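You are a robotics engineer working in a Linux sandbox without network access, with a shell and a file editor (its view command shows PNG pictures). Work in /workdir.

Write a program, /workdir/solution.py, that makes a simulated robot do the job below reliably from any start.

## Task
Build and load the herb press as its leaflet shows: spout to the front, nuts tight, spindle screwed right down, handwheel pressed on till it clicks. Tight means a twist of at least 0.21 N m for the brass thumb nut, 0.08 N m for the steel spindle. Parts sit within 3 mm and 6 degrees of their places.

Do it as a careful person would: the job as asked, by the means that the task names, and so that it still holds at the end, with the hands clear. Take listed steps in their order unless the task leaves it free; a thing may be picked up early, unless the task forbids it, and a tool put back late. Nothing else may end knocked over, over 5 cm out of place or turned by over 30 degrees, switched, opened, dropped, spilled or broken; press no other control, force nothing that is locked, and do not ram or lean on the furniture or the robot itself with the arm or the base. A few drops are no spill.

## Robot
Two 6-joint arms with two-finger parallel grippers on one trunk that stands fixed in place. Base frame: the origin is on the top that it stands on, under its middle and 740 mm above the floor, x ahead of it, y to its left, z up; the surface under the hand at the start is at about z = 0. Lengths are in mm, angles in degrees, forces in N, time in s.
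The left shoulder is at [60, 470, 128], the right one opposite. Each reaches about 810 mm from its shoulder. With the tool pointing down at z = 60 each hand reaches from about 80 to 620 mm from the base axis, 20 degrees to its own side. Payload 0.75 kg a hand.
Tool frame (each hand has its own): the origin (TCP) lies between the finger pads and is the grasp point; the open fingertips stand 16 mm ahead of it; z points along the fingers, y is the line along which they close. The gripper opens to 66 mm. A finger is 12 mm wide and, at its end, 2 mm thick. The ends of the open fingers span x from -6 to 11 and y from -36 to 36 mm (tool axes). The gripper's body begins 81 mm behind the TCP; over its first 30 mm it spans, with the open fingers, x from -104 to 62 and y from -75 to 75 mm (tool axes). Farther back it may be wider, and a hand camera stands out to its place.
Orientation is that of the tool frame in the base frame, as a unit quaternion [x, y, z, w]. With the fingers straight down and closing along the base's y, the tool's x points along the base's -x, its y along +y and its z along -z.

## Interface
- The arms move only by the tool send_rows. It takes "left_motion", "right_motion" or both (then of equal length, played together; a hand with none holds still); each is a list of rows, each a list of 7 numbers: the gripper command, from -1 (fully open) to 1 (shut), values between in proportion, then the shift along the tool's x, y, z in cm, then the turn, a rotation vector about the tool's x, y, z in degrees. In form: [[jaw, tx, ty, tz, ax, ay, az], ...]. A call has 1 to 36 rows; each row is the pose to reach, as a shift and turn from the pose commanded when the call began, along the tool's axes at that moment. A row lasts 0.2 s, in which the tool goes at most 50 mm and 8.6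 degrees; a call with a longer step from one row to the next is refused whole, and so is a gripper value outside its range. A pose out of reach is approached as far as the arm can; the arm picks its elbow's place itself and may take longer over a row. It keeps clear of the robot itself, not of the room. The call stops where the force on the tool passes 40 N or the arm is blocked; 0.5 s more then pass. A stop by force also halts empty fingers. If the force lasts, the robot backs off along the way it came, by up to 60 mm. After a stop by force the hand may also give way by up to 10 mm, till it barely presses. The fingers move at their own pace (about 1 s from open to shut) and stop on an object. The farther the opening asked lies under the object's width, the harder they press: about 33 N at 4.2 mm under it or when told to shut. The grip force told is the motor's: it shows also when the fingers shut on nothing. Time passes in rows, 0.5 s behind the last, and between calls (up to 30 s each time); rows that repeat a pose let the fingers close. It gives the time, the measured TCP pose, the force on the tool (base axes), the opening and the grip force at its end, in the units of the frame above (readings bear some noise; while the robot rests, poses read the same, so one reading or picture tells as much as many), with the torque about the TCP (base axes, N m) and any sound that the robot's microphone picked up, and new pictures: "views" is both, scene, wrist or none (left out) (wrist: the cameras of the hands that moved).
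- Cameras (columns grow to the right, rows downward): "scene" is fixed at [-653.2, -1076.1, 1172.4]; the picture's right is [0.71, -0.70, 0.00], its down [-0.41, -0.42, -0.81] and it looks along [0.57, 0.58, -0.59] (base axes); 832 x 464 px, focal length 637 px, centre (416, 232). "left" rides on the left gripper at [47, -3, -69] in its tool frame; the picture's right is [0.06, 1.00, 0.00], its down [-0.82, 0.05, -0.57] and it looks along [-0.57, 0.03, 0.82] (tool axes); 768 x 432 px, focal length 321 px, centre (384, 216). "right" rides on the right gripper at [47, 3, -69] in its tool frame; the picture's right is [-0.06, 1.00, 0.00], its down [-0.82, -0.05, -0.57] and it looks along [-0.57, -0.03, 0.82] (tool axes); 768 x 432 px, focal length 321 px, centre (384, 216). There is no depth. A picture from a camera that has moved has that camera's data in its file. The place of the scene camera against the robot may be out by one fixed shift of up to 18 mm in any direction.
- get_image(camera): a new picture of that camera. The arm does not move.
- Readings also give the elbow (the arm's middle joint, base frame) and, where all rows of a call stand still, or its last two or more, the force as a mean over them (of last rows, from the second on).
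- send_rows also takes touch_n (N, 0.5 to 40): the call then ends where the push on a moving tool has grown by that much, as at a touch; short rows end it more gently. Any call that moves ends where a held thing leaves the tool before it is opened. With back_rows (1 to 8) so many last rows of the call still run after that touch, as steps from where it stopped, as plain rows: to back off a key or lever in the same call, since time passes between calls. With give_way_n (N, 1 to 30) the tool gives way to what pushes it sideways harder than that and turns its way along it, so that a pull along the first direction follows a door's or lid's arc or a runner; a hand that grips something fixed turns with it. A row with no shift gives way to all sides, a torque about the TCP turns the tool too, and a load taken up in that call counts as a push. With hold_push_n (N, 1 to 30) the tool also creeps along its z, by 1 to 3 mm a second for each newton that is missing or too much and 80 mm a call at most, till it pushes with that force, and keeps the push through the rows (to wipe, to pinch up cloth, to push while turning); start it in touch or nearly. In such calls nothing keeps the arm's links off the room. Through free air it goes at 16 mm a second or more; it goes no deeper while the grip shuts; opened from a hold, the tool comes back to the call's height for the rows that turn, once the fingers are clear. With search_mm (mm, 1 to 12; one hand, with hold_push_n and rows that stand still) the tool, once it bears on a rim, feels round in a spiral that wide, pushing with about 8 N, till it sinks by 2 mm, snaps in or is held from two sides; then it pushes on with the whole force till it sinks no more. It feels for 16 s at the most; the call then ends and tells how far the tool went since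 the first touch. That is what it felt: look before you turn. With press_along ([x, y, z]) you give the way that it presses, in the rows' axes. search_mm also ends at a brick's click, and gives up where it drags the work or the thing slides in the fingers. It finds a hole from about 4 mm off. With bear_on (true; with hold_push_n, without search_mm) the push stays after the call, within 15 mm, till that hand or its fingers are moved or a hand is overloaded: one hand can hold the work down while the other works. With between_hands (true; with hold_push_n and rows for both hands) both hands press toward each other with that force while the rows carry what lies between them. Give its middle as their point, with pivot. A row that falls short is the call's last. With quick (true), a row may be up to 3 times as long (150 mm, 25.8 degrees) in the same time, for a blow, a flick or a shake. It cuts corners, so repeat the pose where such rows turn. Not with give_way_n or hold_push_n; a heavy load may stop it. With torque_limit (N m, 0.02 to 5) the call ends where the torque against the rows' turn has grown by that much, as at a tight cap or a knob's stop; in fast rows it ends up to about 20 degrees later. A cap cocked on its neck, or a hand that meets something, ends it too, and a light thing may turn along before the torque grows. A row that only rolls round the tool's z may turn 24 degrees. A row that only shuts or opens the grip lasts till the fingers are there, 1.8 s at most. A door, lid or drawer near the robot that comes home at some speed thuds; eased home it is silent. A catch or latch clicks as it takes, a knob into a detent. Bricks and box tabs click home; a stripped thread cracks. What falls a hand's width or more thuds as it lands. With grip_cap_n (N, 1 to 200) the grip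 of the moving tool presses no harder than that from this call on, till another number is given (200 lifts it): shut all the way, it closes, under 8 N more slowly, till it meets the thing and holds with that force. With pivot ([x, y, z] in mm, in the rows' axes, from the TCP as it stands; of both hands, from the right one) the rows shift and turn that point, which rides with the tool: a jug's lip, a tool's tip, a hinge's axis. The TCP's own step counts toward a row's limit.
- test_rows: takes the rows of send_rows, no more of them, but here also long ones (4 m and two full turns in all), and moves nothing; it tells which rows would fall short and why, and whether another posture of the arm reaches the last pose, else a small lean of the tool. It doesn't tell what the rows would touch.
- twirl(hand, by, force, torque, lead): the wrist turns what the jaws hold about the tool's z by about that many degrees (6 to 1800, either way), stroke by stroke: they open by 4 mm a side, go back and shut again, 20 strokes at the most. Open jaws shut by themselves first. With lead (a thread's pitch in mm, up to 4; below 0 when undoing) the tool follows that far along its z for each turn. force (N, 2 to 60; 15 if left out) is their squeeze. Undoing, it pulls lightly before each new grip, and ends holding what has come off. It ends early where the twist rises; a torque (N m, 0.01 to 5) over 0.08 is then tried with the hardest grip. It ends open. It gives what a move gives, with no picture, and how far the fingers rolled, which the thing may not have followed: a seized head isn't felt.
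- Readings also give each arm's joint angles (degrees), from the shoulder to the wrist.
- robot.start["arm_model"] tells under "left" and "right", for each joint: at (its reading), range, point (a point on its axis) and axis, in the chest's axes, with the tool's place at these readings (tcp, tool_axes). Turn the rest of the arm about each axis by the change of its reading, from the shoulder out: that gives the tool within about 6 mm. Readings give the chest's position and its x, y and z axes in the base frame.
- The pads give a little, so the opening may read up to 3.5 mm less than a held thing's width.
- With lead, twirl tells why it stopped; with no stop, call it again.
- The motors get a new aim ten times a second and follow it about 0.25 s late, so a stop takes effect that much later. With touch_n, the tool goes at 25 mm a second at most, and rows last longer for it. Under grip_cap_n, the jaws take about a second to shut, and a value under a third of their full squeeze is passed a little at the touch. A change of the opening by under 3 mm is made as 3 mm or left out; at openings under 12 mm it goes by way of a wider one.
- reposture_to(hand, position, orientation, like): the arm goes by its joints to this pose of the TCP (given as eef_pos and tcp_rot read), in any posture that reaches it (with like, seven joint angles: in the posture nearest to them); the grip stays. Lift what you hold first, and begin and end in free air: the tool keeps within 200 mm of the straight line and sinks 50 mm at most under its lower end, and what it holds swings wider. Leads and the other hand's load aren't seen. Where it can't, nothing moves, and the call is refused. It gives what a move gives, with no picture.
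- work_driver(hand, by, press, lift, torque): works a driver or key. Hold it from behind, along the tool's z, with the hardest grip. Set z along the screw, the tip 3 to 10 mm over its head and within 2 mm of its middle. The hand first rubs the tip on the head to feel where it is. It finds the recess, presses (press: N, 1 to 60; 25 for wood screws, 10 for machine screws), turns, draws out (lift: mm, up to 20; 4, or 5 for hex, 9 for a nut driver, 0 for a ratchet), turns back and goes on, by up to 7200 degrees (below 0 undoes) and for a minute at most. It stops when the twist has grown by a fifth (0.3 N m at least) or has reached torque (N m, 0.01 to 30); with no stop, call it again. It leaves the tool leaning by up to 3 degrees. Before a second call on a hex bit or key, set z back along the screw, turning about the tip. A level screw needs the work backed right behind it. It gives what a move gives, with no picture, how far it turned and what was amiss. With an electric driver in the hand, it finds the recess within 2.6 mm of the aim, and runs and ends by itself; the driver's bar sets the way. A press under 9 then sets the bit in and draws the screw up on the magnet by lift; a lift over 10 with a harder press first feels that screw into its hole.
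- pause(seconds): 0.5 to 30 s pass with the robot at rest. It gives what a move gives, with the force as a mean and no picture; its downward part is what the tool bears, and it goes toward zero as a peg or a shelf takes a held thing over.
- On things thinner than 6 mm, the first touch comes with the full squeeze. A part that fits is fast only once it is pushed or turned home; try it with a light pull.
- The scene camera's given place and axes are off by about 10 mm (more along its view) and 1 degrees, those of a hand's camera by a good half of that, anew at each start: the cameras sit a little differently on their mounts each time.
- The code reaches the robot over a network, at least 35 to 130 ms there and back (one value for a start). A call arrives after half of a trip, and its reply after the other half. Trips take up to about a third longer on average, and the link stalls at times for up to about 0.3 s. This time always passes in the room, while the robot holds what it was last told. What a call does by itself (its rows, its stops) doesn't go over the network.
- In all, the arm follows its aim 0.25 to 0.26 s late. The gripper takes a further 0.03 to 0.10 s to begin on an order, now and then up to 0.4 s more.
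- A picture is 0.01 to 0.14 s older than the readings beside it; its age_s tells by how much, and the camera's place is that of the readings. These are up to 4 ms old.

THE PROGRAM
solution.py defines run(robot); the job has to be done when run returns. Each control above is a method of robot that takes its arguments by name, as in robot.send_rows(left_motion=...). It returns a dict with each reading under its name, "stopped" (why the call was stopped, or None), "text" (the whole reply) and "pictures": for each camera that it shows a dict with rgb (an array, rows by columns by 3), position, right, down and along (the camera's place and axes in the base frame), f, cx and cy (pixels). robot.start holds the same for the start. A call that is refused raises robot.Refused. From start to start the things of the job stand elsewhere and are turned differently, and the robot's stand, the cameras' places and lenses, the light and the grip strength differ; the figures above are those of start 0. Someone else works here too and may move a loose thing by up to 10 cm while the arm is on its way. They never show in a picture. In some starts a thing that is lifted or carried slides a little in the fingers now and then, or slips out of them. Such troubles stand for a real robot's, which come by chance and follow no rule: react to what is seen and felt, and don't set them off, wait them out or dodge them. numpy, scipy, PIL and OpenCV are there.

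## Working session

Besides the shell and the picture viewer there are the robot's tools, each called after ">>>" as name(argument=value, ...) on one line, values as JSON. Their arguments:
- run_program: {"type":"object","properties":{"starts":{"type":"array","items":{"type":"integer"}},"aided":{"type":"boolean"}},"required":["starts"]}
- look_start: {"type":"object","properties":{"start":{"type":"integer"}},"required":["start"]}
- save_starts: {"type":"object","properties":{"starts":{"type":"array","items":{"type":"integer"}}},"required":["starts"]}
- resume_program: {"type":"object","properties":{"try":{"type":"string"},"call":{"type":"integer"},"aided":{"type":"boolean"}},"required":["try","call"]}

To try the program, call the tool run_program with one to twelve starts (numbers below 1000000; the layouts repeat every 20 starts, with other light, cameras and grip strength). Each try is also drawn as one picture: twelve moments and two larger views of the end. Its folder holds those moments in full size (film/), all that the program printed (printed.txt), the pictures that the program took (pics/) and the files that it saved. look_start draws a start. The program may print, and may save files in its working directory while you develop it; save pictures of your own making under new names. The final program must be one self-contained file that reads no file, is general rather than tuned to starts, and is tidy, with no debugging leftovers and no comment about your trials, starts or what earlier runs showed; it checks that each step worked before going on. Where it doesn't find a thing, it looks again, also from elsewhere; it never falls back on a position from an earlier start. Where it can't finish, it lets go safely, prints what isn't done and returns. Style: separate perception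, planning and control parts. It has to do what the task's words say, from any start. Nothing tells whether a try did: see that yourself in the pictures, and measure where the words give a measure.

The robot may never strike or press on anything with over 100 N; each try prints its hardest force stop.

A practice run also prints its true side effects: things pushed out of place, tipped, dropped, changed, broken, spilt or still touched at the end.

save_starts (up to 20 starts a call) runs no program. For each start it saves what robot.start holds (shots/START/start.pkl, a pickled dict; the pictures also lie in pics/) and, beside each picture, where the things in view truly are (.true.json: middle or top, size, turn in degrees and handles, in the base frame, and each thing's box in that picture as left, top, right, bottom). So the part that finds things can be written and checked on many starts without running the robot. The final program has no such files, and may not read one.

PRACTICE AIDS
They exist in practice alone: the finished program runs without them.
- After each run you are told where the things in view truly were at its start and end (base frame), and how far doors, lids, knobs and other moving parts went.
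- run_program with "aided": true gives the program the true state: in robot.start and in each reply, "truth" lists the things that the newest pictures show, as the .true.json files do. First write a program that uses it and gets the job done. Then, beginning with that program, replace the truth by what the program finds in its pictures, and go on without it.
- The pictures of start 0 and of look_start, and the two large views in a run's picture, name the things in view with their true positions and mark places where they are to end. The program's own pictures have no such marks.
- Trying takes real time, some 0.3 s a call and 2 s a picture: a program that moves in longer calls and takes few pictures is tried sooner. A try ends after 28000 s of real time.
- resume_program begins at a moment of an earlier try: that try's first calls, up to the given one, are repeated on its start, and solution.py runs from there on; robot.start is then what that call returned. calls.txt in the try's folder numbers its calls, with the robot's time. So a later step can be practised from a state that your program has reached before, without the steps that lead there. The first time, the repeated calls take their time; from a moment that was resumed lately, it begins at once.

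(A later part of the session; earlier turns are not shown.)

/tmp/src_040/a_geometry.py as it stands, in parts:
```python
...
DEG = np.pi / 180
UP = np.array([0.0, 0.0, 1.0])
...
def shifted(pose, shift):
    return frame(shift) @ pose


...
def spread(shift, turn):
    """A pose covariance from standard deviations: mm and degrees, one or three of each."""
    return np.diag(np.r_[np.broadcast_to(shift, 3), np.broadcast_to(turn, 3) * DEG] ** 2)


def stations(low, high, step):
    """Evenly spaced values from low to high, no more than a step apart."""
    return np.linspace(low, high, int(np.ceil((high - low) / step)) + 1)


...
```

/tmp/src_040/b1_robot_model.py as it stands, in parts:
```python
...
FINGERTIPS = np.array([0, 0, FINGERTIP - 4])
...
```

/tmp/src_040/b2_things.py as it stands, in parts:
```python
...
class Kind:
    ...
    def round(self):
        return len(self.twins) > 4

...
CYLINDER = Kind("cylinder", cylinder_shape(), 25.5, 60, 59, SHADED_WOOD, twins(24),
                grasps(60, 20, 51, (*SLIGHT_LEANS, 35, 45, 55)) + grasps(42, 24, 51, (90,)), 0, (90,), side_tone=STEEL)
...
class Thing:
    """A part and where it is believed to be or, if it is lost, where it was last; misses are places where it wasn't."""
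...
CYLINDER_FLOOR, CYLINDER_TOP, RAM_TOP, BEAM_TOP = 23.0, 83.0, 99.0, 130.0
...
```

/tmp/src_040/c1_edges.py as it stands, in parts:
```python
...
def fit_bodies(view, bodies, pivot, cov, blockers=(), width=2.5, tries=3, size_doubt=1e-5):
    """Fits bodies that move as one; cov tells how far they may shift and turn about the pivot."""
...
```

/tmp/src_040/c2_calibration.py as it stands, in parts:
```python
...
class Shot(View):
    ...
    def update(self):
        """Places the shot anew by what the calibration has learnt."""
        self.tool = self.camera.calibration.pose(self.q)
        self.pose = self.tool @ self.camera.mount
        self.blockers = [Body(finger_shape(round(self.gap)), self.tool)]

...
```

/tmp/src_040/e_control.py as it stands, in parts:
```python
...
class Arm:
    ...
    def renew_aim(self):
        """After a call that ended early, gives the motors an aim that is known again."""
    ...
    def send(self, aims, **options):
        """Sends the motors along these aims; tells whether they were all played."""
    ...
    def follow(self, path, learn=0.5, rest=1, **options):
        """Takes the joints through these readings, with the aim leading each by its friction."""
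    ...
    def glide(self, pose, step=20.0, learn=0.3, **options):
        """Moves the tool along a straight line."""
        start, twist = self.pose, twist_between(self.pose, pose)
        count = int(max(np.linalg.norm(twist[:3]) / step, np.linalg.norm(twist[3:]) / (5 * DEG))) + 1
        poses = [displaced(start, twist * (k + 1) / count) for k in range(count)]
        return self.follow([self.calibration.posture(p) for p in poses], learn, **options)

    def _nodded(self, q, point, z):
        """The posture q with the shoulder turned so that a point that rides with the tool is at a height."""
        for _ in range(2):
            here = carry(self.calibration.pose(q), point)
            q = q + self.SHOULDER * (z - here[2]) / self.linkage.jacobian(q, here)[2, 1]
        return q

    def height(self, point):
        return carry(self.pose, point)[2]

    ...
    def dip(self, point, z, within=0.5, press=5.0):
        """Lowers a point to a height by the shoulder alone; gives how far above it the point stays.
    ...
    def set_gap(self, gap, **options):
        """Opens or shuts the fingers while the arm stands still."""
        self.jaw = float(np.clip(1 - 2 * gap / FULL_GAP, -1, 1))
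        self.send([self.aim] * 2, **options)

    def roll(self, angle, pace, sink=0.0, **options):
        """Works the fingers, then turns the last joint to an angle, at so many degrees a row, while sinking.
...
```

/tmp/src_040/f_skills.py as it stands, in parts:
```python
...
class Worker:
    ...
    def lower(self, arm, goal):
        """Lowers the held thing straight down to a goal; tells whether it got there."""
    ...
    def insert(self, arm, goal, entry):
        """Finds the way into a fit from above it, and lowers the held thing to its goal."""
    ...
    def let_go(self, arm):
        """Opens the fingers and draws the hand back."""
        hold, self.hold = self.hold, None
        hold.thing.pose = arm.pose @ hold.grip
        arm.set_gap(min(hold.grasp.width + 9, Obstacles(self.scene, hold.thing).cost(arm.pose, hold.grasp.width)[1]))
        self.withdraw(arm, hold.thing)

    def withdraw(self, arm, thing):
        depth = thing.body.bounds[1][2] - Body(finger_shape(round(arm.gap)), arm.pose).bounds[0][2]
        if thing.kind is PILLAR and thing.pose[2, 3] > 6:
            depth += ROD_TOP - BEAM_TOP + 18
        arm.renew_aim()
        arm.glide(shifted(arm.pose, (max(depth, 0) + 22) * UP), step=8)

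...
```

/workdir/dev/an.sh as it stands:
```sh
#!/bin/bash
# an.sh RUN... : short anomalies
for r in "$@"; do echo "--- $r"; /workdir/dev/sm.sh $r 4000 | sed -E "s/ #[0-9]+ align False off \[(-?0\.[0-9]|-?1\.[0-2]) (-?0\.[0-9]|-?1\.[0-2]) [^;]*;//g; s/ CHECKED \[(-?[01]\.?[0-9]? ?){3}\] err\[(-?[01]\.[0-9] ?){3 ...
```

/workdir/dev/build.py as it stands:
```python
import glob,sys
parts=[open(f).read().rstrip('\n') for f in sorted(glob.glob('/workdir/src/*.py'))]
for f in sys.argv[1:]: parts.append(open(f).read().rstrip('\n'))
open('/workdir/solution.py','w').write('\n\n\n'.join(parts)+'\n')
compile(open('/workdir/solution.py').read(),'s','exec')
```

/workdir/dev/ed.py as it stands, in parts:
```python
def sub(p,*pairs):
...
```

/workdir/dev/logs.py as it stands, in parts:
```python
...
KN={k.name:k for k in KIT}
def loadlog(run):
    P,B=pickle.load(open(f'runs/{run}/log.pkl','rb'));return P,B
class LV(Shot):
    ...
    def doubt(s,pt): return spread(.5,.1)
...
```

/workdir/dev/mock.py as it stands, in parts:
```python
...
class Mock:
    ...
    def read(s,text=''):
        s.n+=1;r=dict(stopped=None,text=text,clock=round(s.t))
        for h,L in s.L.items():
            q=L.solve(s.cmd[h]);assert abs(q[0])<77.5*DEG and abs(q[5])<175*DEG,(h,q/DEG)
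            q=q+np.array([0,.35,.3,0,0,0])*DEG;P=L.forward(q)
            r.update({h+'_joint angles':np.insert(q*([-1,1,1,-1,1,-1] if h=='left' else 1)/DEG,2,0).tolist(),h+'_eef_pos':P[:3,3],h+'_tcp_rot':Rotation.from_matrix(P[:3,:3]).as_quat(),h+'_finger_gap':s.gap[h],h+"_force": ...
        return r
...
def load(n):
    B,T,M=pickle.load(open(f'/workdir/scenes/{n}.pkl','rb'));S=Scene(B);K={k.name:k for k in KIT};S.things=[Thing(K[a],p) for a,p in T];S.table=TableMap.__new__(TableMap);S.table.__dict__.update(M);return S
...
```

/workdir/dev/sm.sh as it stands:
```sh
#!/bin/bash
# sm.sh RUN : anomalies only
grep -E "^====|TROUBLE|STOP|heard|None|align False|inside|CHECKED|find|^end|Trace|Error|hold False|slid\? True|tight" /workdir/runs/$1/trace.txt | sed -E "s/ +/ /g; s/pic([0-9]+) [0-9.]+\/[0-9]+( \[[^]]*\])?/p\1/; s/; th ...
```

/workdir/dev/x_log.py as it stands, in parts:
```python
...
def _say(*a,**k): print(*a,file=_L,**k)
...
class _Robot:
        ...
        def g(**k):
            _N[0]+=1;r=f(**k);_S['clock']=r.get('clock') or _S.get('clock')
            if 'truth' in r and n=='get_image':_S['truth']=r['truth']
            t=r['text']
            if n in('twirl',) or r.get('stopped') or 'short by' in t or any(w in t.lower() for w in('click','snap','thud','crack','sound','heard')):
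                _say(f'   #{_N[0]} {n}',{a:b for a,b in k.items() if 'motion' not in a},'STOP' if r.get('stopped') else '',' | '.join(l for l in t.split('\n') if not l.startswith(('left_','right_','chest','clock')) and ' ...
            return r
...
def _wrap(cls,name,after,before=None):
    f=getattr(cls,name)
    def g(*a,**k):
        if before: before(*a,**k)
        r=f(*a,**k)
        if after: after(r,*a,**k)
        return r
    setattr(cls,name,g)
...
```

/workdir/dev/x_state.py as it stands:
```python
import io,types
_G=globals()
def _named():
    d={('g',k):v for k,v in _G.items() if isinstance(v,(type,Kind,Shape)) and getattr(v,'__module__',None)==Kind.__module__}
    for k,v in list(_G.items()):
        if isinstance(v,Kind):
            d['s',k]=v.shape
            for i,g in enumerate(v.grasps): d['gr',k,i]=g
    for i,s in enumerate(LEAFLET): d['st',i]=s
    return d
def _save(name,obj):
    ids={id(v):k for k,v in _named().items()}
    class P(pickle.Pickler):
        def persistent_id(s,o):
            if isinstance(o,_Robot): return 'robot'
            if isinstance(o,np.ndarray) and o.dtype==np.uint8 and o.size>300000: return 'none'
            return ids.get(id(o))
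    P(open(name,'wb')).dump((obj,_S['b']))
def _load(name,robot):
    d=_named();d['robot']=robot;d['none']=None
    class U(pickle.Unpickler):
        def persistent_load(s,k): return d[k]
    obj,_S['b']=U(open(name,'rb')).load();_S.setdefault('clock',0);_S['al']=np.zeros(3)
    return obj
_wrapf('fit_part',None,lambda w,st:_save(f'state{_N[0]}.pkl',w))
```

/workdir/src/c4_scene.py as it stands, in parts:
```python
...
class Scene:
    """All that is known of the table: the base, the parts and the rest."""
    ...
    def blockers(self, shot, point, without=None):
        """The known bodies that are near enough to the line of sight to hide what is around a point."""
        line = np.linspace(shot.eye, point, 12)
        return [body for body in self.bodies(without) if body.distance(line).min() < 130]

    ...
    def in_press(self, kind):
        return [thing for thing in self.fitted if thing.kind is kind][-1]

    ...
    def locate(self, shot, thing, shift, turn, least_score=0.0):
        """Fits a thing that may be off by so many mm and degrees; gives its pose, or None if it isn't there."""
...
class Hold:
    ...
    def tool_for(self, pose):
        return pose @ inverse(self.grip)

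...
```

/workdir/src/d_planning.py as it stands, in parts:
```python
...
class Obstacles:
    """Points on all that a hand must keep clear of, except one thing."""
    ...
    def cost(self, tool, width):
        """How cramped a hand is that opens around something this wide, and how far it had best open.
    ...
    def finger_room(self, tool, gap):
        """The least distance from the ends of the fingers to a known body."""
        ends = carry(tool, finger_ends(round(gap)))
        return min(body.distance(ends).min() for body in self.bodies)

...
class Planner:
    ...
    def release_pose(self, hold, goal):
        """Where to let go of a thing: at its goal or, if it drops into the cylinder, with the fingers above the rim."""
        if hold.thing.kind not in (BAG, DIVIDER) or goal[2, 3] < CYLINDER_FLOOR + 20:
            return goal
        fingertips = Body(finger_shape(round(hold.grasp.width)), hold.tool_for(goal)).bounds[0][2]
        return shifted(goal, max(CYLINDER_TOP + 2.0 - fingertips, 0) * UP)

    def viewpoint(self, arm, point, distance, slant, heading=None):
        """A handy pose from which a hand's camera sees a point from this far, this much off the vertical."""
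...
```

```bash
cd /workdir; export OMP_NUM_THREADS=1; cat > /tmp/e.py <<'E'
import sys;sys.path.insert(0,'dev')
from ed import sub
sub('d_',('    def release_pose(self','    def viewpoint(self'),'''    def release_pose(self, hold, goal):
        """The lowest pose, at or a little above a goal, at which the fingers have room to let go of a thing."""
        obstacles = Obstacles(self.scene, hold.thing)
        for pose in (shifted(goal, rise * UP) for rise in stations(0, 10, 0.5)):
            if min(obstacles.finger_room(hold.tool_for(pose), hold.grasp.width + more) for more in (0, 3, 6)) > 1.5:
                return pose
        return goal

''')
sub('f_','''            inside = max(entry - 6, goal[2, 3])
            if arm.dip(self.hold.foot, inside) < 2.2 and (inside == goal[2, 3] or self.lower(arm, goal)):
''','''            end = self.planner.release_pose(self.hold, goal)
            inside = max(entry - 6, end[2, 3])
            if arm.dip(self.hold.foot, inside) < 2.2 and (inside == end[2, 3] or self.lower(arm, end)):
''',
('    def let_go(self','    def withdraw(self'),'''    def let_go(self, arm):
        """Opens the fingers, a little higher up if they catch on something, and draws the hand back."""
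        hold, self.hold = self.hold, None
        hold.thing.pose, width = arm.pose @ hold.grip, hold.grasp.width
        gap = min(width + 9, Obstacles(self.scene, hold.thing).cost(arm.pose, width)[1])
        for _ in range(3):
            arm.set_gap(gap)
            if arm.gap > gap - 3:
                break
            arm.set_gap(max(width - 5, 0))
            arm.glide(shifted(arm.pose, 4 * UP), step=2)
        else:
            arm.set_gap(gap)
        self.withdraw(arm, hold.thing)

''',
'''(1, 1, 1 if kind.round else 3))''','''(1, 1, 1 if kind.round else 3), 0.37)''')
E
python3 /tmp/e.py; cat dev/ed.py; grep -n "def release_pose" -A10 src/d_planning.py; cat > /tmp/a.py <<'E'
import sys,glob,re;sys.path.insert(0,'dev')
from logs import *
# gap after release vs asked, and cylinder score in inside-check shots
for run in sorted(os.listdir('runs')):
    if run[:3]<'036' or not os.path.exists(f'runs/{run}/log.pkl'): continue
    P,B=loadlog(run);T=open(f'runs/{run}/trace.txt').read();out=[]
    for m in re.finditer(r'pic(\d+) [^\n#]*inside (\w+)',T):
        p=P[int(m[1])];v=LV(p);S=Scene(B);S.things=[Thing(KN[a],b) for a,b in p['things']]
        c=[t for t in S.things if t.kind is CYLINDER][0]
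        bl=S.blockers(v,c.middle,c);f=fit_bodies(v,[c.body],c.middle,spread(1.2,.5)+v.doubt(0),bl,width=6,size_doubt=.01)
        out.append(f"{m[1]}{m[2][0]}:{f.score:.2f}/{f.count}{'' if S.locate(v,c,1.2,.5) is not None else 'X'} g{p['gap']}")
    print(run,' '.join(out))
E
timeout 500 python3 /tmp/a.py
```

```text
def sub(p,*pairs):
    import glob
    p=glob.glob('/workdir/src/'+p+'*')[0] if '/' not in p else p
    s=open(p).read()
    for a,b in zip(pairs[::2],pairs[1::2]):
        if isinstance(a,tuple):
            i=s.index(a[0]);j=s.index(a[1],i+1) if a[1] else len(s);s=s[:i]+b+s[j:]
        else:
            assert a in s,(p,a)
            s=s.replace(a,b)
    open(p,'w').write(s)
180:    def release_pose(self, hold, goal):
181-        """The lowest pose, at or a little above a goal, at which the fingers have room to let go of a thing."""
182-        obstacles = Obstacles(self.scene, hold.thing)
183-        for pose in (shifted(goal, rise * UP) for rise in stations(0, 10, 0.5)):
184-            if min(obstacles.finger_room(hold.tool_for(pose), hold.grasp.width + more) for more in (0, 3, 6)) > 1.5:
185-                return pose
186-        return goal
187-
188-    def viewpoint(self, arm, point, distance, slant, heading=None):
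189-        """A handy pose from which a hand's camera sees a point from this far, this much off the vertical."""
190-        obstacles, options = Obstacles(self.scene), []Traceback (most recent call last):
  File "/tmp/a.py", line 4, in <module>
    for run in sorted(os.listdir('runs')):
                      ^^
NameError: name 'os' is not defined. Did you forget to import 'os'?
```

```bash
cd /workdir; export OMP_NUM_THREADS=1; sed -i 's/import sys,glob,re/import sys,os,glob,re/' /tmp/a.py; timeout 500 python3 /tmp/a.py
```

```text
036_start15 
036_start2 
037_start4 57T:0.36/42 g51.6
037_start5 
038_start15 41T:0.57/314 g52.0 47T:0.54/288 g52.7 58T:0.45/235 g52.0
038_start2 41T:0.64/267 g51.8 47T:0.49/286 g52.6 53T:0.64/274 g51.8
039_start13 41T:0.66/293 g51.8 47T:0.59/283 g52.9 53T:0.52/192 g51.8
039_start6 41T:0.60/275 g51.6 47T:0.61/313 g52.8 53T:0.64/283 g52.1
040_start13 48T:0.67/298 g51.8 54T:0.56/288 g52.9 60F:0.25/216X g42.8 61F:0.26/264X g43.6 62F:0.22/240X g43.6 63T:0.27/295X g51.8
040_start4 45T:0.64/313 g52.0 51T:0.44/281 g52.6 78T:0.63/279 g51.6
```

```bash
cd /workdir; export OMP_NUM_THREADS=1; python3 - <<'E'
import sys;sys.path.insert(0,'dev')
from ed import sub
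sub('c4_','self.in_press(CYLINDER), 1.2, 0.5) is None','self.in_press(CYLINDER), 1.2, 0.5, 0.33) is None')
E
cat >> dev/x_log.py <<'E'
_wrap(Planner,'release_pose',lambda r,s,h,g:r[2,3]>g[2,3] and _say('     raised',round(r[2,3]-g[2,3],1)))
_wrap(Worker,'let_go',lambda r,w,arm:_say('     let go gap',arm.gap))
E
timeout 400 python3 dev/mock.py r039_start13 2>&1 | cut -c1-700; python3 dev/build.py dev/x_log.py dev/x_state.py
```

```text
The press is built and loaded.
r039_start13 pan:r30 siev:l0 cyli:l0 bag:l8 divi:l0 bag:l25 ram:r-35 pill:l0 pill:l0 cros:l8 nut:l-3 nut:l0 nut:l-3 nut:l0 spin:l60 spin:l0 hand:l0 (77, 'bag:l25') calls 522 cpu 11
```

>>> run_program(starts=[1,5], aided=true)

```text
start 1: the program ran to its end; ended at 1190 s after 734 calls; force stops 0; side effects: none; picture: runs/041_start1/film.png
truly, at the start (base frame, mm): drip pan middle [245.0, -232.0, 10.0], turned -160.0 degrees; brass sieve middle [306.0, 306.0, 27.0], turned -81.0 degrees; perforated cylinder middle [106.0, 23.0, 30.0], turned -101.0 degrees; herb bag middle [397.0, -267.0, 10.0], turned 109.0 degrees; white divider middle [318.0, 227.0, 25.0], turned -81.0 degrees; herb bag middle [368.0, -176.0, 10.0], turned -155.0 degrees; steel ram middle [468.0, -10.0, 15.0], turned 61.0 degrees; black pillar middle [441.0, 326.0, 59.0], turned -81.0 degrees; black pillar middle [450.0, 270.0, 59.0], turned -81.0 degrees; blue crossbeam middle [182.0, -58.0, 9.0], turned -10.0 degrees; brass thumb nut middle [370.0, 331.0, 18.0], turned 69.0 degrees; brass thumb nut middle [384.0, 274.0, 18.0], turned -81.0 degrees; steel spindle middle [400.0, 222.0, 47.0], turned -81.0 degrees; red handwheel middle [183.0, 135.0, 9.0], turned -26.0 degrees; green sprayer middle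 [280.0, -455.0, 46.0], turned -59.0 degrees; wooden parts board middle [374.0, 270.0, 20.0], turned -81.0 degrees
truly, at the end (base frame, mm): drip pan middle [339.0, 0.0, 24.0], turned -89.0 degrees; brass sieve middle [350.0, 0.0, 23.0], turned 173.0 degrees; perforated cylinder middle [350.0, 0.0, 53.0], turned 94.0 degrees; steel ram middle [349.0, 1.0, 83.0], turned 61.0 degrees; black pillar middle [350.0, -72.0, 63.0], turned -97.0 degrees; black pillar middle [350.0, 73.0, 63.0], turned -111.0 degrees; blue crossbeam middle [349.0, 0.0, 121.0], turned -90.0 degrees; brass thumb nut middle [350.0, 72.0, 137.0], turned 4.0 degrees; brass thumb nut middle [350.0, -72.0, 137.0], turned -41.0 degrees; steel spindle middle [349.0, 0.0, 137.0], turned -97.0 degrees; red handwheel middle [349.0, 0.0, 173.0], turned 5.0 degrees; green sprayer middle [280.0, -455.0, 46.0], turned -59.0 degrees; green sprayer middle [230.0, -455.0, 46.0], turned 34.0 degrees; green sprayer middle [280.0, -505.0, 46.0], turned -28.0 degrees; green sprayer middle [230.0, -505.0, 46.0], turned 65.0 degrees; green sprayer middle [280.0, -555.0, 46.0], turned 3.0 degrees
The press is built and loaded.

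start 5: the program ran to its end; ended at 1249 s after 781 calls; force stops 0; side effects: none; picture: runs/041_start5/film.png
truly, at the start (base frame, mm): drip pan middle [199.0, -193.0, 10.0], turned -20.0 degrees; brass sieve middle [331.0, 315.0, 27.0], turned -96.0 degrees; perforated cylinder middle [342.0, -210.0, 30.0], turned -147.0 degrees; herb bag middle [482.0, -35.0, 10.0], turned 118.0 degrees; white divider middle [322.0, 236.0, 25.0], turned -96.0 degrees; herb bag middle [408.0, -123.0, 10.0], turned 23.0 degrees; steel ram middle [472.0, -229.0, 15.0], turned -92.0 degrees; black pillar middle [467.0, 300.0, 59.0], turned -96.0 degrees; black pillar middle [461.0, 243.0, 59.0], turned -96.0 degrees; blue crossbeam middle [182.0, 73.0, 9.0], turned 126.0 degrees; brass thumb nut middle [403.0, 314.0, 18.0], turned -96.0 degrees; brass thumb nut middle [398.0, 264.0, 18.0], turned -96.0 degrees; steel spindle middle [400.0, 210.0, 47.0], turned -96.0 degrees; red handwheel middle [197.0, 285.0, 9.0], turned 57.0 degrees; wooden parts board middle [388.0, 263.0, 20.0], turned -96.0 degrees; green sprayer middle [280.0, -405.0, 46.0], turned -59.0 degrees
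truly, at the end (base frame, mm): drip pan middle [339.0, 50.0, 24.0], turned -91.0 degrees; brass sieve middle [349.0, 50.0, 23.0], turned 158.0 degrees; perforated cylinder middle [349.0, 50.0, 53.0], turned -13.0 degrees; steel ram middle [348.0, 51.0, 83.0], turned -77.0 degrees; black pillar middle [350.0, -22.0, 63.0], turned -126.0 degrees; black pillar middle [350.0, 123.0, 63.0], turned -112.0 degrees; blue crossbeam middle [350.0, 51.0, 121.0], turned 90.0 degrees; brass thumb nut middle [350.0, 122.0, 137.0], turned -160.0 degrees; brass thumb nut middle [350.0, -22.0, 137.0], turned -84.0 degrees; red handwheel middle [350.0, 51.0, 173.0], turned 57.0 degrees; green sprayer middle [280.0, -455.0, 46.0], turned -28.0 degrees; green sprayer middle [230.0, -455.0, 46.0], turned 65.0 degrees; green sprayer middle [280.0, -405.0, 46.0], turned -59.0 degrees; green sprayer middle [280.0, -505.0, 46.0], turned 3.0 degrees; green sprayer middle [230.0, -405.0, 46.0], turned 34.0 degrees; green sprayer middle [230.0, -505.0, 46.0], turned 96.0 degrees
Trying again: the herb bag slipped from the fingers.
Trying again: the thumb nut is not tight.
The press is built and loaded.
```

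```bash
cd /workdir; dev/an.sh 041_start1 041_start5; grep -hE "raised|let go" runs/041_start*/trace.txt | tr -s ' \n' ' '; echo; grep -B40 -A25 "is not tight" runs/041_start5/trace.txt | cut -c1-200
```

```text
--- 041_start1
 #41 drip pan; ok; #68 sieve; ok; #93 cylinder; ok; #118 herb bag; inside True 158 [.19 -.18 -2.04] [.00 .42 .00] err[1.1 -0.5 0.0] tilt 0; ok; #154 divider; inside True 154 [-.13 .17 -1.14] [.00 .00 .99] err[0.1 -1.5 0.0] tilt 0; ok; #179 herb bag; inside True 160 [.20 -.30 -1.61] [.00 .88 .00] err[1.1 -1.5 0.0] tilt 0; ok; #203 ram; ok; #235 pillar; ok; #270 pillar; ok; #311 crossbeam; ok; #343 thumb nut; ok; #421 tq; .15 .17 .23 .26 .30 .34 .31 T; .34 .39 T; ok; #440 thumb nut; ok; #538 tq; .11 .17 .23 .27 .28 .33 .42 T; .29 .28 .20 .14 .21 T; ok; #564 spindle; ok; #664 tq; .14 .14 .16 .17 .37 T; .17 .28 T; ok; #683 handwheel; ok; #730 {} heard: snap; ok;end 734 1190.0 1043 54;  

--- 041_start5
 #41 drip pan; ok; #68 sieve; ok; #92 cylinder; ok; #121 herb bag; inside True 105 [.22 -.08 -2.66] [.00 .14 .02] err[-0.1 0.4 0.0] tilt 0; ok; #146 divider; inside True 160 [-.12 .18 -1.06] [.00 .00 .97] err[-0.1 -0.6 0.0] tilt 0; ok; #172 herb bag; #185 {} STOP row 6 (right hand): the held thing left the tool; #185 TROUBLE the herb bag slipped from the fingers; #185 herb bag; #190 p51 #192 pic52 .61/591 [0.1 -0.0 -0.4] find 2 .78 [68.4 -181.8 0.0] 0 err[0.4 1.2 0.0] tilt 0; #194 p53 #196 pic54 .52/164 [-0.4 0.3 -0.0] find 4 .76 [68.3 -182.1 0.0] 0 err[0.3 0.9 0.0] tilt 0; inside True 160 [.20 -.30 -1.21] [.01 .94 .00] err[-0.1 0.4 0.0] tilt 0; ok; #217 ram; ok; #246 pillar; ok; #280 pillar; ok; #316 crossbeam; ok; #339 thumb nut; ok; #424 tq; .21 .25 .25 .29 .26 .21 .08 .21 T; .17 .13 .24 .31 .33 T; ok; #452 thumb nut; ok; #556 tq; .06 .06 .07 .09 .13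 .08 .12 tight False; #568 TROUBLE the thumb nut is not tight; #568 thumb nut; ok; #584 tq; .10 .16 .19 .27 .25 .29 .32 .15 .20 .28 T; .32 .26 .18 .19 .25 T; ok; #610 spindle; ok; #696 tq; .14 .14 .15 .21 .19 T; .31 .24 T; ok; #718 handwheel; ok; #777 {} heard: snap; ok;end 781 1249.1 1099 62;  

 let go gap 11.8 let go gap 65.9 let go gap 60.2 let go gap 51.5 let go gap 52.6 raised 1.0 let go gap 52.0 let go gap 27.0 let go gap 26.9 let go gap 26.7 let go gap 37.8 let go gap 36.6 let go gap 36.6 let go gap 34.7 let go gap 63.7 let go gap 12.3 let go gap 66.0 let go gap 59.8 raised 2.5 let go gap 51.8 raised 2.0 let go gap 52.9 raised 4.5 let go gap 52.0 let go gap 27.0 let go gap 26.6 let go gap 26.6 let go gap 37.6 let go gap 36.8 let go gap 36.8 let go gap 34.9 let go gap 63.6 
  #485 pic107 0.72/69 [-0.1 0.1 0.0]     locate thumb nut 0.67/174 [0.2 -71.9 137.4][0.1 -0.0 -0.0] err[0.2 0.1 -0.1] true[0 -72 145] tilt 0
     CHECKED [0.2 0.1 -0.1]  err[0.2 0.1 -0.1] true[0 -72 145] tilt 0
#485 SCREW
#485 t=760.3 PICK thumb nut right 0 True [0.2 -71.9 137.4][0.1 -0.0 -0.0]
  #489 pic108 0.69/276 [0.0 -0.0 -0.2]     locate thumb nut 0.70/173 [-0.6 -71.9 138.1][0.1 -0.0 60.0] err[-0.5 0.1 0.6] true[0 -72 145] tilt 0
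  #496 align True off [0.9 -0.0 0.0 -0.0 -0.0 -0.2] h7.2 [57 39 40 1 100 -4]
  #497 pic109 0.65/223 [-0.0 0.1 -0.0]     locate thumb nut 0.69/173 [-0.7 -72.0 138.2][0.2 -0.0 60.0] err[-0.6 -0.0 0.7] true[0 -72 145] tilt 0
  #497 align True off [0.9 0.3 0.0 0.0 -0.0 -0.2] h7.1 [57 39 40 1 100 -4]
  #502 align True off [-0.0 0.6 0.0 -0.2 -0.1 -0.0] h8.8 
  #503 dip to 147.7 short -2.3 xy [0.0 1.1] F [0.8, 0.1, 1.4]
  #504 gripped gap 26.7 28.7 [0.9 0.0 -2.3 0.0 -0.1 0.0]
  #505 stroke True 159 0.01 gap 26.7 [0.1 -71.8 155.6] F [1.2, 0.5, 8.8]
  #508 pic110 0.71/84 [-0.2 0.1 -0.0]     locate thumb nut 0.69/173 [-0.0 -71.5 136.0][0.1 0.0 60.0] err[-0.0 0.5 -0.5] true[0 -72 144] tilt 0
  #510 align True off [0.1 0.6 0.0 0.1 0.1 -0.1] h4.4 [57 40 43 1 98 -159]
  #511 dip to 146.2 short 0.1 xy [0.9 1.5] F [0.3, -0.1, 0.1]
  #513 stroke True 160 0.06 gap 26.6 [0.1 -70.7 155.6] F [0.2, -1.0, 3.6]
  #516 pic111 0.71/83 [-0.2 -0.2 -0.1]     locate thumb nut 0.67/173 [-0.1 -71.5 135.4][0.1 -0.0 60.0] err[-0.1 0.5 -0.1] true[0 -72 143] tilt 0
  #518 align True off [0.5 0.8 0.0 0.3 -0.1 -0.0] h0.9 [57 41 42 1 99 -159]
  #518 dip to 145.6 short 0.9 xy [0.4 0.8] F [1.4, 2.4, 1.1]
  #520 stroke True 159 0.03 gap 26.6 [0.1 -71.3 158.5] F [0.1, -0.5, 7.8]
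  #523 pic112 0.70/77 [-0.2 0.1 -0.1]     locate thumb nut 0.69/173 [-0.6 -71.5 134.5][0.1 0.0 60.0] err[-0.5 0.5 -0.0] true[0 -72 142] tilt 0
  #524 dip to 144.7 short -1.4 xy [0.4 0.7] F [-0.4, -1.0, 0.1]
  #526 stroke True 159 0.03 gap 26.6 [0.1 -71.1 151.2] F [-1.6, -2.4, 1.1]
  #529 pic113 0.70/85 [0.0 0.1 -0.1]     locate thumb nut 0.68/174 [-0.3 -71.5 133.5][0.1 -0.0 60.0] err[-0.3 0.5 0.0] true[0 -72 141] tilt 0
  #532 align True off [0.5 0.3 0.0 0.1 -0.0 -0.0] h1.4 [57 41 41 1 100 -160]
  #533 dip to 143.8 short -2.8 xy [0.8 0.1] F [-1.5, -2.2, -0.7]
  #535 stroke True 159 0.01 gap 26.6 [-0.1 -71.3 149.3] F [-1.1, -2.2, 0.8]
  #538 pic114 0.69/85 [-0.4 0.1 -0.0]     locate thumb nut 0.66/174 [-0.0 -71.5 132.3][0.1 -0.0 60.0] err[-0.0 0.5 -0.2] true[0 -72 140] tilt 0
  #540 align True off [0.1 0.3 0.0 0.2 -0.0 -0.0] h1.8 [57 42 40 1 100 -159]
  #541 dip to 142.5 short -0.3 xy [-0.1 0.1] F [-1.1, -1.3, 0.6]
  #543 stroke True 159 0.06 gap 26.6 [-0.0 -71.0 150.4] F [0.1, 1.0, 2.7]
  #546 pic115 0.71/85 [0.2 0.1 -0.1]     locate thumb nut 0.67/174 [-0.5 -71.3 131.1][0.1 0.0 60.0] err[-0.5 0.7 -0.4] true[0 -72 139] tilt 0
  #548 align True off [0.3 0.2 -0.0 0.2 -0.1 -0.1] h-0.3 [57 43 39 1 101 -159]
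  #548 dip to 141.3 short -0.3 xy [0.3 0.2] F [-0.9, -2.4, -1.9]
  #550 stroke True 159 0.04 gap 26.6 [-0.2 -71.3 153.4] F [0.8, 1.9, -0.7]
  #553 pic116 0.71/85 [0.2 -0.1 -0.1]     locate thumb nut 0.67/174 [-0.5 -71.4 130.1][0.1 0.0 60.0] err[-0.5 0.6 -0.4] true[0 -72 138] tilt 0
  #554 dip to 140.3 short -3.6 xy [0.7 0.1] F [-2.5, -3.6, -1.0]
   #556 send_rows {'torque_limit': 0.1} STOP stopped in row 13 (right hand): the torque grew by the amount asked; the commanded pose is now the measured one
  #556 stroke False -63 -0.05 gap 26.7 [0.1 -71.5 147.8] F [0.5, 1.7, 3.0]
 -61:0.06 -57:0.06 -54:0.07 -50:0.09 -47:0.13 -43:0.08 -40:0.12 tight False
  #568 TROUBLE the thumb nut is not tight
==== #568 t=929.0 thumb nut
  #569 pic117 0.68/97 [-0.2 -0.1 -0.1]     locate thumb nut 0.68/173 [-0.1 -71.1 130.0][-0.1 0.1 -0.0] err[-0.2 0.9 0.5] true[0 -72 137] tilt 0
     CHECKED [-0.2 0.9 -0.0]  err[-0.2 0.9 0.5] true[0 -72 137] tilt 0
#569 SCREW
#569 t=929.0 PICK thumb nut right 0 True [-0.1 -71.1 130.0][-0.1 0.1 -0.0]
  #573 pic118 0.68/281 [-0.1 0.1 -0.1]     locate thumb nut 0.71/173 [-0.6 -71.8 130.2][-0.1 0.1 60.0] err[-0.6 0.2 0.7] true[0 -72 137] tilt 0
  #574 align True off [-1.1 -0.6 0.0 -0.3 0.3 0.1] h4.7 [57 39 43 1 98 -4]
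  #575 pic119 0.65/227 [0.3 -0.1 -0.0]     locate thumb nut 0.69/173 [-0.7 -72.0 130.3][-0.1 0.1 60.0] err[-0.8 0.0 0.8] true[0 -72 137] tilt 0
  #575 align True off [-0.7 -0.5 0.0 -0.2 0.2 0.1] h4.6 [57 39 43 1 98 -4]
  #581 align False off [-0.4 -1.1 0.0 -0.3 0.1 -0.1] h6.0 
  #582 dip to 139.8 short -1.6 xy [-0.5 -0.3] F [-2.3, -3.2, -0.9]
  #583 gripped gap 26.7 29.4 [-0.5 0.0 -1.6 0.0 0.0 0.0]
   #584 send_rows {'torque_limit': 0.1} STOP stopped in row 4 (right hand): the torque grew by the amount asked; the commanded pose is now the measured one
  #584 stroke False 1 -0.09 gap 26.6 [-1.4 -73.1 149.4] F [0.9, 2.7, 4.6]
 2:0.10 6:0.16 9:0.19 12:0.27 16:0.25 19:0.29 22:0.32 27:0.15 30:0.20 33:0.28 tight True
  #598 pic120 0.72/75 [0.3 0.2 -0.0]     locate thumb nut 0.66/172 [-0.3 -71.6 129.3][-0.1 0.1 60.0] err[-0.4 0.4 -0.2] true[0 -72 137] tilt 0
  #600 align True off [-0.2 -0.0 0.0 0.2 -0.1 -0.1] h0.1 [57 40 45 1 97 -159]
  #600 dip to 139.5 short 0.1 xy [-0.2 -0.0] F [2.9, 4.1, 0.2]
 -158:0.32 -154:0.26 -150:0.18 -147:0.19 -144:0.25 tight True

  #610 pic121 0.72/69 [0.1 -0.2 0.0]     locate thumb nut 0.69/173 [0.0 -71.4 129.9][-0.1 0.1 -0.0] err[0.0 0.6 0.4] true[0 -72 137] tilt 0
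     CHECKED [0.0 0.6 -0.1]  err[0.0 0.6 0.4] true[0 -72 137] tilt 0
==== #610 t=981.6 spindle
#610 t=981.6 PICK spindle left 0 True [49.6 159.5 10.0][0.0 0.0 0.0]
  #615 pic122 0.65/225 [-0.0 0.0 -0.1]     locate spindle 0.53/194 [49.6 159.5 9.3][0.1 0.0 -75.0] err[-0.4 -0.5 -0.2] true[50 160 47] tilt 0
```

```bash
cd /workdir; sed -n 554,570p runs/041_start5/calls.txt; python3 - <<'E'
import pickle,numpy as np
A=pickle.load(open('runs/041_start5/aims.pkl','rb'))
for n,side,pre,aims,q,r in A:
    if 552<n<570: print(n,np.degrees(pre[0]).round(1),np.degrees(pre[1]).round(1),np.degrees(q).round(1),r)
E
```

```text
554 909.3 s send_rows
555 910.5 s send_rows
556 914.4 s send_rows
557 915.4 s send_rows
558 916.4 s send_rows
559 917.4 s send_rows
560 918.6 s send_rows
561 919.6 s send_rows
562 920.6 s send_rows
563 921.6 s send_rows
564 923.2 s send_rows
565 924.0 s reposture_to
566 926.1 s send_rows
567 927.2 s send_rows
568 929.0 s send_rows
569 929.1 s get_image
570 930.3 s send_rows
554 [  56.7   41.2   39.4    1.1  101.1 -159.9] [  56.6   42.6   39.3    0.9  101.2 -159.4] [  56.6   43.3   38.8    0.8  101.5 -159.8] True
555 [  56.7   42.3   39.4    1.1  101.1 -159.9] [  56.6   43.3   38.8    0.8  101.5 -159.8] [  56.7   43.4   38.8    0.9  101.5 -159.8] True
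564 [ 56.7  41.8  39.2   1.1 101.4 -38.6] [ 56.6  43.3  39.    0.9 101.5 -40.2] [ 56.6  43.2  39.5   0.9 101.1 -40.1] True
567 [  56.7   41.8   39.2    1.1  101.4 -159.7] [  54.6   43.2   39.3    0.2   98.8 -154.7] [  54.6   43.2   39.2    0.2   98.8 -155. ] True
568 [  56.7   41.8   39.2    1.1  101.4 -159.7] [  54.6   43.2   39.2    0.2   98.8 -155. ] [  56.9   45.1   27.8    0.2  106.7 -155.5] True
```

```bash
cd /workdir; cat runs/03[89]*/trace.txt runs/04*/trace.txt | grep -oE "dip to [0-9.-]+ short [0-9.-]+" | awk '{printf "%.0f\n",$5}' | sort -n | uniq -c | tr '\n' ';'; echo; for r in runs/03[89]* runs/04*; do echo -n "$r: "; awk '/SCREW/{f=1} /^====/{f=0} f && /dip to/{printf "%s ",$6}' $r/trace.txt; echo; done;  for r in runs/03[89]* runs/04*; do echo -n "$r: "; awk '/SCREW/{f=1} /^====/{f=0} f && /stroke False/{printf "%s ",$10}' $r/trace.txt; echo; done
```

```text
      1 -5;      4 -4;     15 -3;     72 -2;    111 -1;    111 -0;    152 0;     86 1;     48 2;     29 3;     10 4;      2 5;      1 10;      1 13;
runs/038_start15: -3.1 1.1 0.7 1.1 0.6 1.2 -1.3 1.1 -0.9 -0.7 -0.3 -0.8 -1.4 -2.1 -1.3 -1.9 -0.3 0.6 -1.3 -0.2 -0.5 -1.7 0.2 0.2 0.1 -1.0 -0.3 
runs/038_start2: 0.1 -1.8 -2.0 -1.9 1.0 -1.8 -1.5 -2.1 -0.8 -1.6 2.5 2.0 -0.6 0.7 0.6 -0.0 3.1 -0.6 0.5 -2.1 1.0 -1.2 0.6 0.7 -0.2 -0.1 -0.6 
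runs/039_start13: -1.2 1.6 0.1 -0.5 -0.9 -1.0 -1.3 -1.5 -1.3 -0.2 -1.8 0.1 1.1 0.9 -1.0 -1.2 -1.5 -1.3 
runs/039_start6: -0.1 0.4 -2.0 -0.5 -1.3 0.9 1.1 0.0 -0.6 -0.1 -1.7 1.2 -2.6 -3.7 -4.4 -0.0 -0.7 1.1 0.3 -1.3 -0.3 -1.7 1.1 0.3 -0.9 0.8 -1.9 
runs/040_start13: -0.4 -0.9 -1.2 -1.3 -1.7 -1.6 -1.7 -1.9 -1.6 0.1 -0.3 -0.8 -1.1 -1.6 -0.4 0.9 1.0 1.1 -0.8 -1.2 -2.1 0.6 0.8 1.0 0.9 0.9 1.0 
runs/040_start4: -1.0 0.7 1.1 2.3 0.3 -2.0 -1.4 1.3 0.1 -1.3 -1.0 -2.0 -2.2 -2.0 1.2 0.8 0.9 -1.1 -2.5 0.6 -0.7 1.6 1.2 0.5 -1.9 1.0 1.7 
runs/041_start1: 0.3 0.5 -0.5 -0.9 -1.8 0.5 0.3 -0.9 -1.8 -0.3 2.6 0.7 -0.9 -2.0 -2.0 0.2 0.1 2.0 -1.6 -2.4 -0.0 0.3 -0.4 -1.1 -0.4 -1.6 0.6 
runs/041_start5: -1.2 -0.2 -1.3 -1.8 -1.9 -1.8 -2.2 -2.2 1.1 -2.3 0.1 0.9 -1.4 -2.8 -0.3 -0.3 -3.6 -1.6 0.1 -2.8 1.0 1.2 0.9 1.2 -1.4 -1.5 -2.1 1.6 
runs/038_start15: 151.8] 150.3] 167.3] 
runs/038_start2: 148.6] 153.5] 167.5] 
runs/039_start13: 149.2] 148.8] 
runs/039_start6: 150.7] 150.1] 168.0] 
runs/040_start13: 149.0] 151.4] 168.2] 
runs/040_start4: 149.7] 149.4] 168.0] 
runs/041_start1: 149.7] 150.6] 164.8] 
runs/041_start5: 148.4] 147.8] 149.4] 165.3] 
```

```bash
cd /workdir; export OMP_NUM_THREADS=1; python3 - <<'E'
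import sys;sys.path.insert(0,'dev')
from ed import sub
sub('e_','''    def set_gap(self, gap, **options):''','''    def hoist(self, point, z):
        """Raises a point by the shoulder alone, if it is below a height."""
        if self.height(point) < z:
            self.follow([self._nodded(self.q, point, z)], learn=0)
        for _ in range(6):
            if self.height(point) < z:
                self.send([self.aim + self._nodded(self.q, point, self.height(point) + 2) - self.q])

    def set_gap(self, gap, **options):''')
sub('f_','''        arm.renew_aim()
        if not arm.roll(-self.STROKE, 22):''','''        arm.renew_aim()
        arm.hoist(FINGERTIPS, self.ABOVE_BEAM)
        if not arm.roll(-self.STROKE, 22):''',
'''        arm.dip(pinch, goal[2], within=1.2, press=2)
''','''        arm.dip(pinch, goal[2], within=1.2, press=2)
        arm.hoist(FINGERTIPS, self.ABOVE_BEAM)
''',
'''    INSPECTION_RISE, STROKE = 55.0, 160 * DEG''','''    INSPECTION_RISE, ABOVE_BEAM, STROKE = 55.0, BEAM_TOP + 7.2, 160 * DEG''')
E
cat >> dev/x_log.py <<'E'
_wrap(Arm,'hoist',lambda r,arm,p,z:_S['h0']<z and _say(f'  #{_N[0]} hoist {_S["h0"]-z:.1f} -> {arm.height(p)-z:.1f}'),lambda arm,p,z:_S.update(h0=arm.height(p)))
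E
timeout 400 python3 dev/mock.py r039_start13 2>&1 | cut -c1-700; python3 dev/build.py dev/x_log.py dev/x_state.py
```

```text
The press is built and loaded.
r039_start13 pan:r30 siev:l0 cyli:l0 bag:l8 divi:l0 bag:l25 ram:r-35 pill:l0 pill:l0 cros:l8 nut:l-3 nut:l0 nut:l-3 nut:l0 spin:l60 spin:l0 hand:l0 (77, 'bag:l25') calls 522 cpu 11
```

>>> run_program(starts=[8,9], aided=true)

```text
start 8: the program ran to its end; ended at 1091 s after 702 calls; force stops 0; side effects: none; picture: runs/042_start8/film.png
truly, at the start (base frame, mm): drip pan middle [220.0, -142.0, 10.0], turned 123.0 degrees; brass sieve middle [298.0, 375.0, 27.0], turned -90.0 degrees; perforated cylinder middle [110.0, 103.0, 30.0], turned -93.0 degrees; herb bag middle [227.0, 58.0, 10.0], turned -94.0 degrees; white divider middle [299.0, 295.0, 25.0], turned -90.0 degrees; herb bag middle [405.0, -138.0, 10.0], turned 160.0 degrees; steel ram middle [516.0, -169.0, 15.0], turned 3.0 degrees; black pillar middle [435.0, 375.0, 59.0], turned -90.0 degrees; black pillar middle [435.0, 318.0, 59.0], turned -90.0 degrees; blue crossbeam middle [141.0, 209.0, 9.0], turned -165.0 degrees; brass thumb nut middle [370.0, 382.0, 18.0], turned -90.0 degrees; brass thumb nut middle [370.0, 332.0, 18.0], turned -90.0 degrees; steel spindle middle [379.0, 278.0, 47.0], turned -90.0 degrees; red handwheel middle [125.0, 309.0, 9.0], turned 64.0 degrees; wooden parts board middle [360.0, 330.0, 20.0], turned -90.0 degrees; green sprayer middle [280.0, -355.0, 46.0], turned -59.0 degrees
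truly, at the end (base frame, mm): drip pan middle [339.0, 99.0, 24.0], turned -90.0 degrees; brass sieve middle [349.0, 99.0, 23.0], turned 165.0 degrees; perforated cylinder middle [350.0, 99.0, 53.0], turned -107.0 degrees; steel ram middle [350.0, 99.0, 83.0], turned 33.0 degrees; black pillar middle [350.0, 172.0, 63.0], turned -119.0 degrees; black pillar middle [350.0, 28.0, 63.0], turned -120.0 degrees; blue crossbeam middle [349.0, 101.0, 121.0], turned 90.0 degrees; brass thumb nut middle [350.0, 172.0, 137.0], turned -139.0 degrees; brass thumb nut middle [350.0, 28.0, 137.0], turned -122.0 degrees; red handwheel middle [349.0, 101.0, 173.0], turned 64.0 degrees; green sprayer middle [280.0, -455.0, 46.0], turned 3.0 degrees; green sprayer middle [230.0, -455.0, 46.0], turned 96.0 degrees; green sprayer middle [280.0, -405.0, 46.0], turned -28.0 degrees; green sprayer middle [230.0, -405.0, 46.0], turned 65.0 degrees; green sprayer middle [280.0, -355.0, 46.0], turned -59.0 degrees; green sprayer middle [230.0, -355.0, 46.0], turned 34.0 degrees
The press is built and loaded.

start 9: the program ran to its end; ended at 473 s after 309 calls; force stops 0; side effects: none; picture: runs/042_start9/film.png
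truly, at the start (base frame, mm): drip pan middle [251.0, -168.0, 10.0], turned 88.0 degrees; brass sieve middle [298.0, 287.0, 27.0], turned -77.0 degrees; perforated cylinder middle [464.0, -146.0, 30.0], turned -18.0 degrees; herb bag middle [476.0, 39.0, 10.0], turned 80.0 degrees; white divider middle [315.0, 209.0, 25.0], turned -77.0 degrees; herb bag middle [410.0, -263.0, 10.0], turned -80.0 degrees; steel ram middle [380.0, -179.0, 15.0], turned -128.0 degrees; black pillar middle [431.0, 317.0, 59.0], turned -77.0 degrees; black pillar middle [444.0, 262.0, 59.0], turned -77.0 degrees; blue crossbeam middle [116.0, 2.0, 9.0], turned 112.0 degrees; brass thumb nut middle [361.0, 324.0, 18.0], turned -68.0 degrees; brass thumb nut middle [377.0, 261.0, 18.0], turned -77.0 degrees; steel spindle middle [397.0, 210.0, 47.0], turned -77.0 degrees; red handwheel middle [100.0, 161.0, 9.0], turned -36.0 degrees; wooden parts board middle [368.0, 257.0, 20.0], turned -77.0 degrees; green sprayer middle [280.0, -405.0, 46.0], turned -59.0 degrees
truly, at the end (base frame, mm): drip pan middle [339.0, 49.0, 24.0], turned -91.0 degrees; brass sieve middle [349.0, 49.0, 23.0], turned -77.0 degrees; perforated cylinder middle [349.0, 48.0, 53.0], turned -138.0 degrees; steel ram middle [349.0, 48.0, 83.0], turned -158.0 degrees; black pillar middle [350.0, -22.0, 63.0], turned -107.0 degrees; black pillar middle [350.0, 122.0, 63.0], turned -92.0 degrees; blue crossbeam middle [116.0, 2.0, 9.0], turned 112.0 degrees; brass thumb nut middle [361.0, 324.0, 18.0], turned -68.0 degrees; brass thumb nut middle [377.0, 261.0, 18.0], turned -77.0 degrees; red handwheel middle [100.0, 161.0, 9.0], turned -36.0 degrees; green sprayer middle [280.0, -455.0, 46.0], turned -28.0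 degrees; green sprayer middle [230.0, -455.0, 46.0], turned 65.0 degrees; green sprayer middle [280.0, -405.0, 46.0], turned -59.0 degrees; green sprayer middle [280.0, -505.0, 46.0], turned 3.0 degrees; green sprayer middle [230.0, -405.0, 46.0], turned 34.0 degrees; green sprayer middle [230.0, -505.0, 46.0], turned 96.0 degrees
Trying again: the herb bag is not where it was.
Trying again: no way was found to bring the crossbeam to its place.
Trying again: no way was found to bring the crossbeam to its place.
Trying again: no way was found to bring the crossbeam to its place.
Trying again: no way was found to bring the crossbeam to its place.
Trying again: no way was found to bring the crossbeam to its place.
Trying again: no way was found to bring the crossbeam to its place.
Trying again: no way was found to bring the crossbeam to its place.
Trying again: no way was found to bring the crossbeam to its place.
Trying again: no way was found to bring the crossbeam to its place.
Trying again: no way was found to bring the crossbeam to its place.
Trying again: no way was found to bring the crossbeam to its place.
Stopped: no way was found to bring the crossbeam to its place. Not done: crossbeam, thumb nut, thumb nut, spindle, handwheel.
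```

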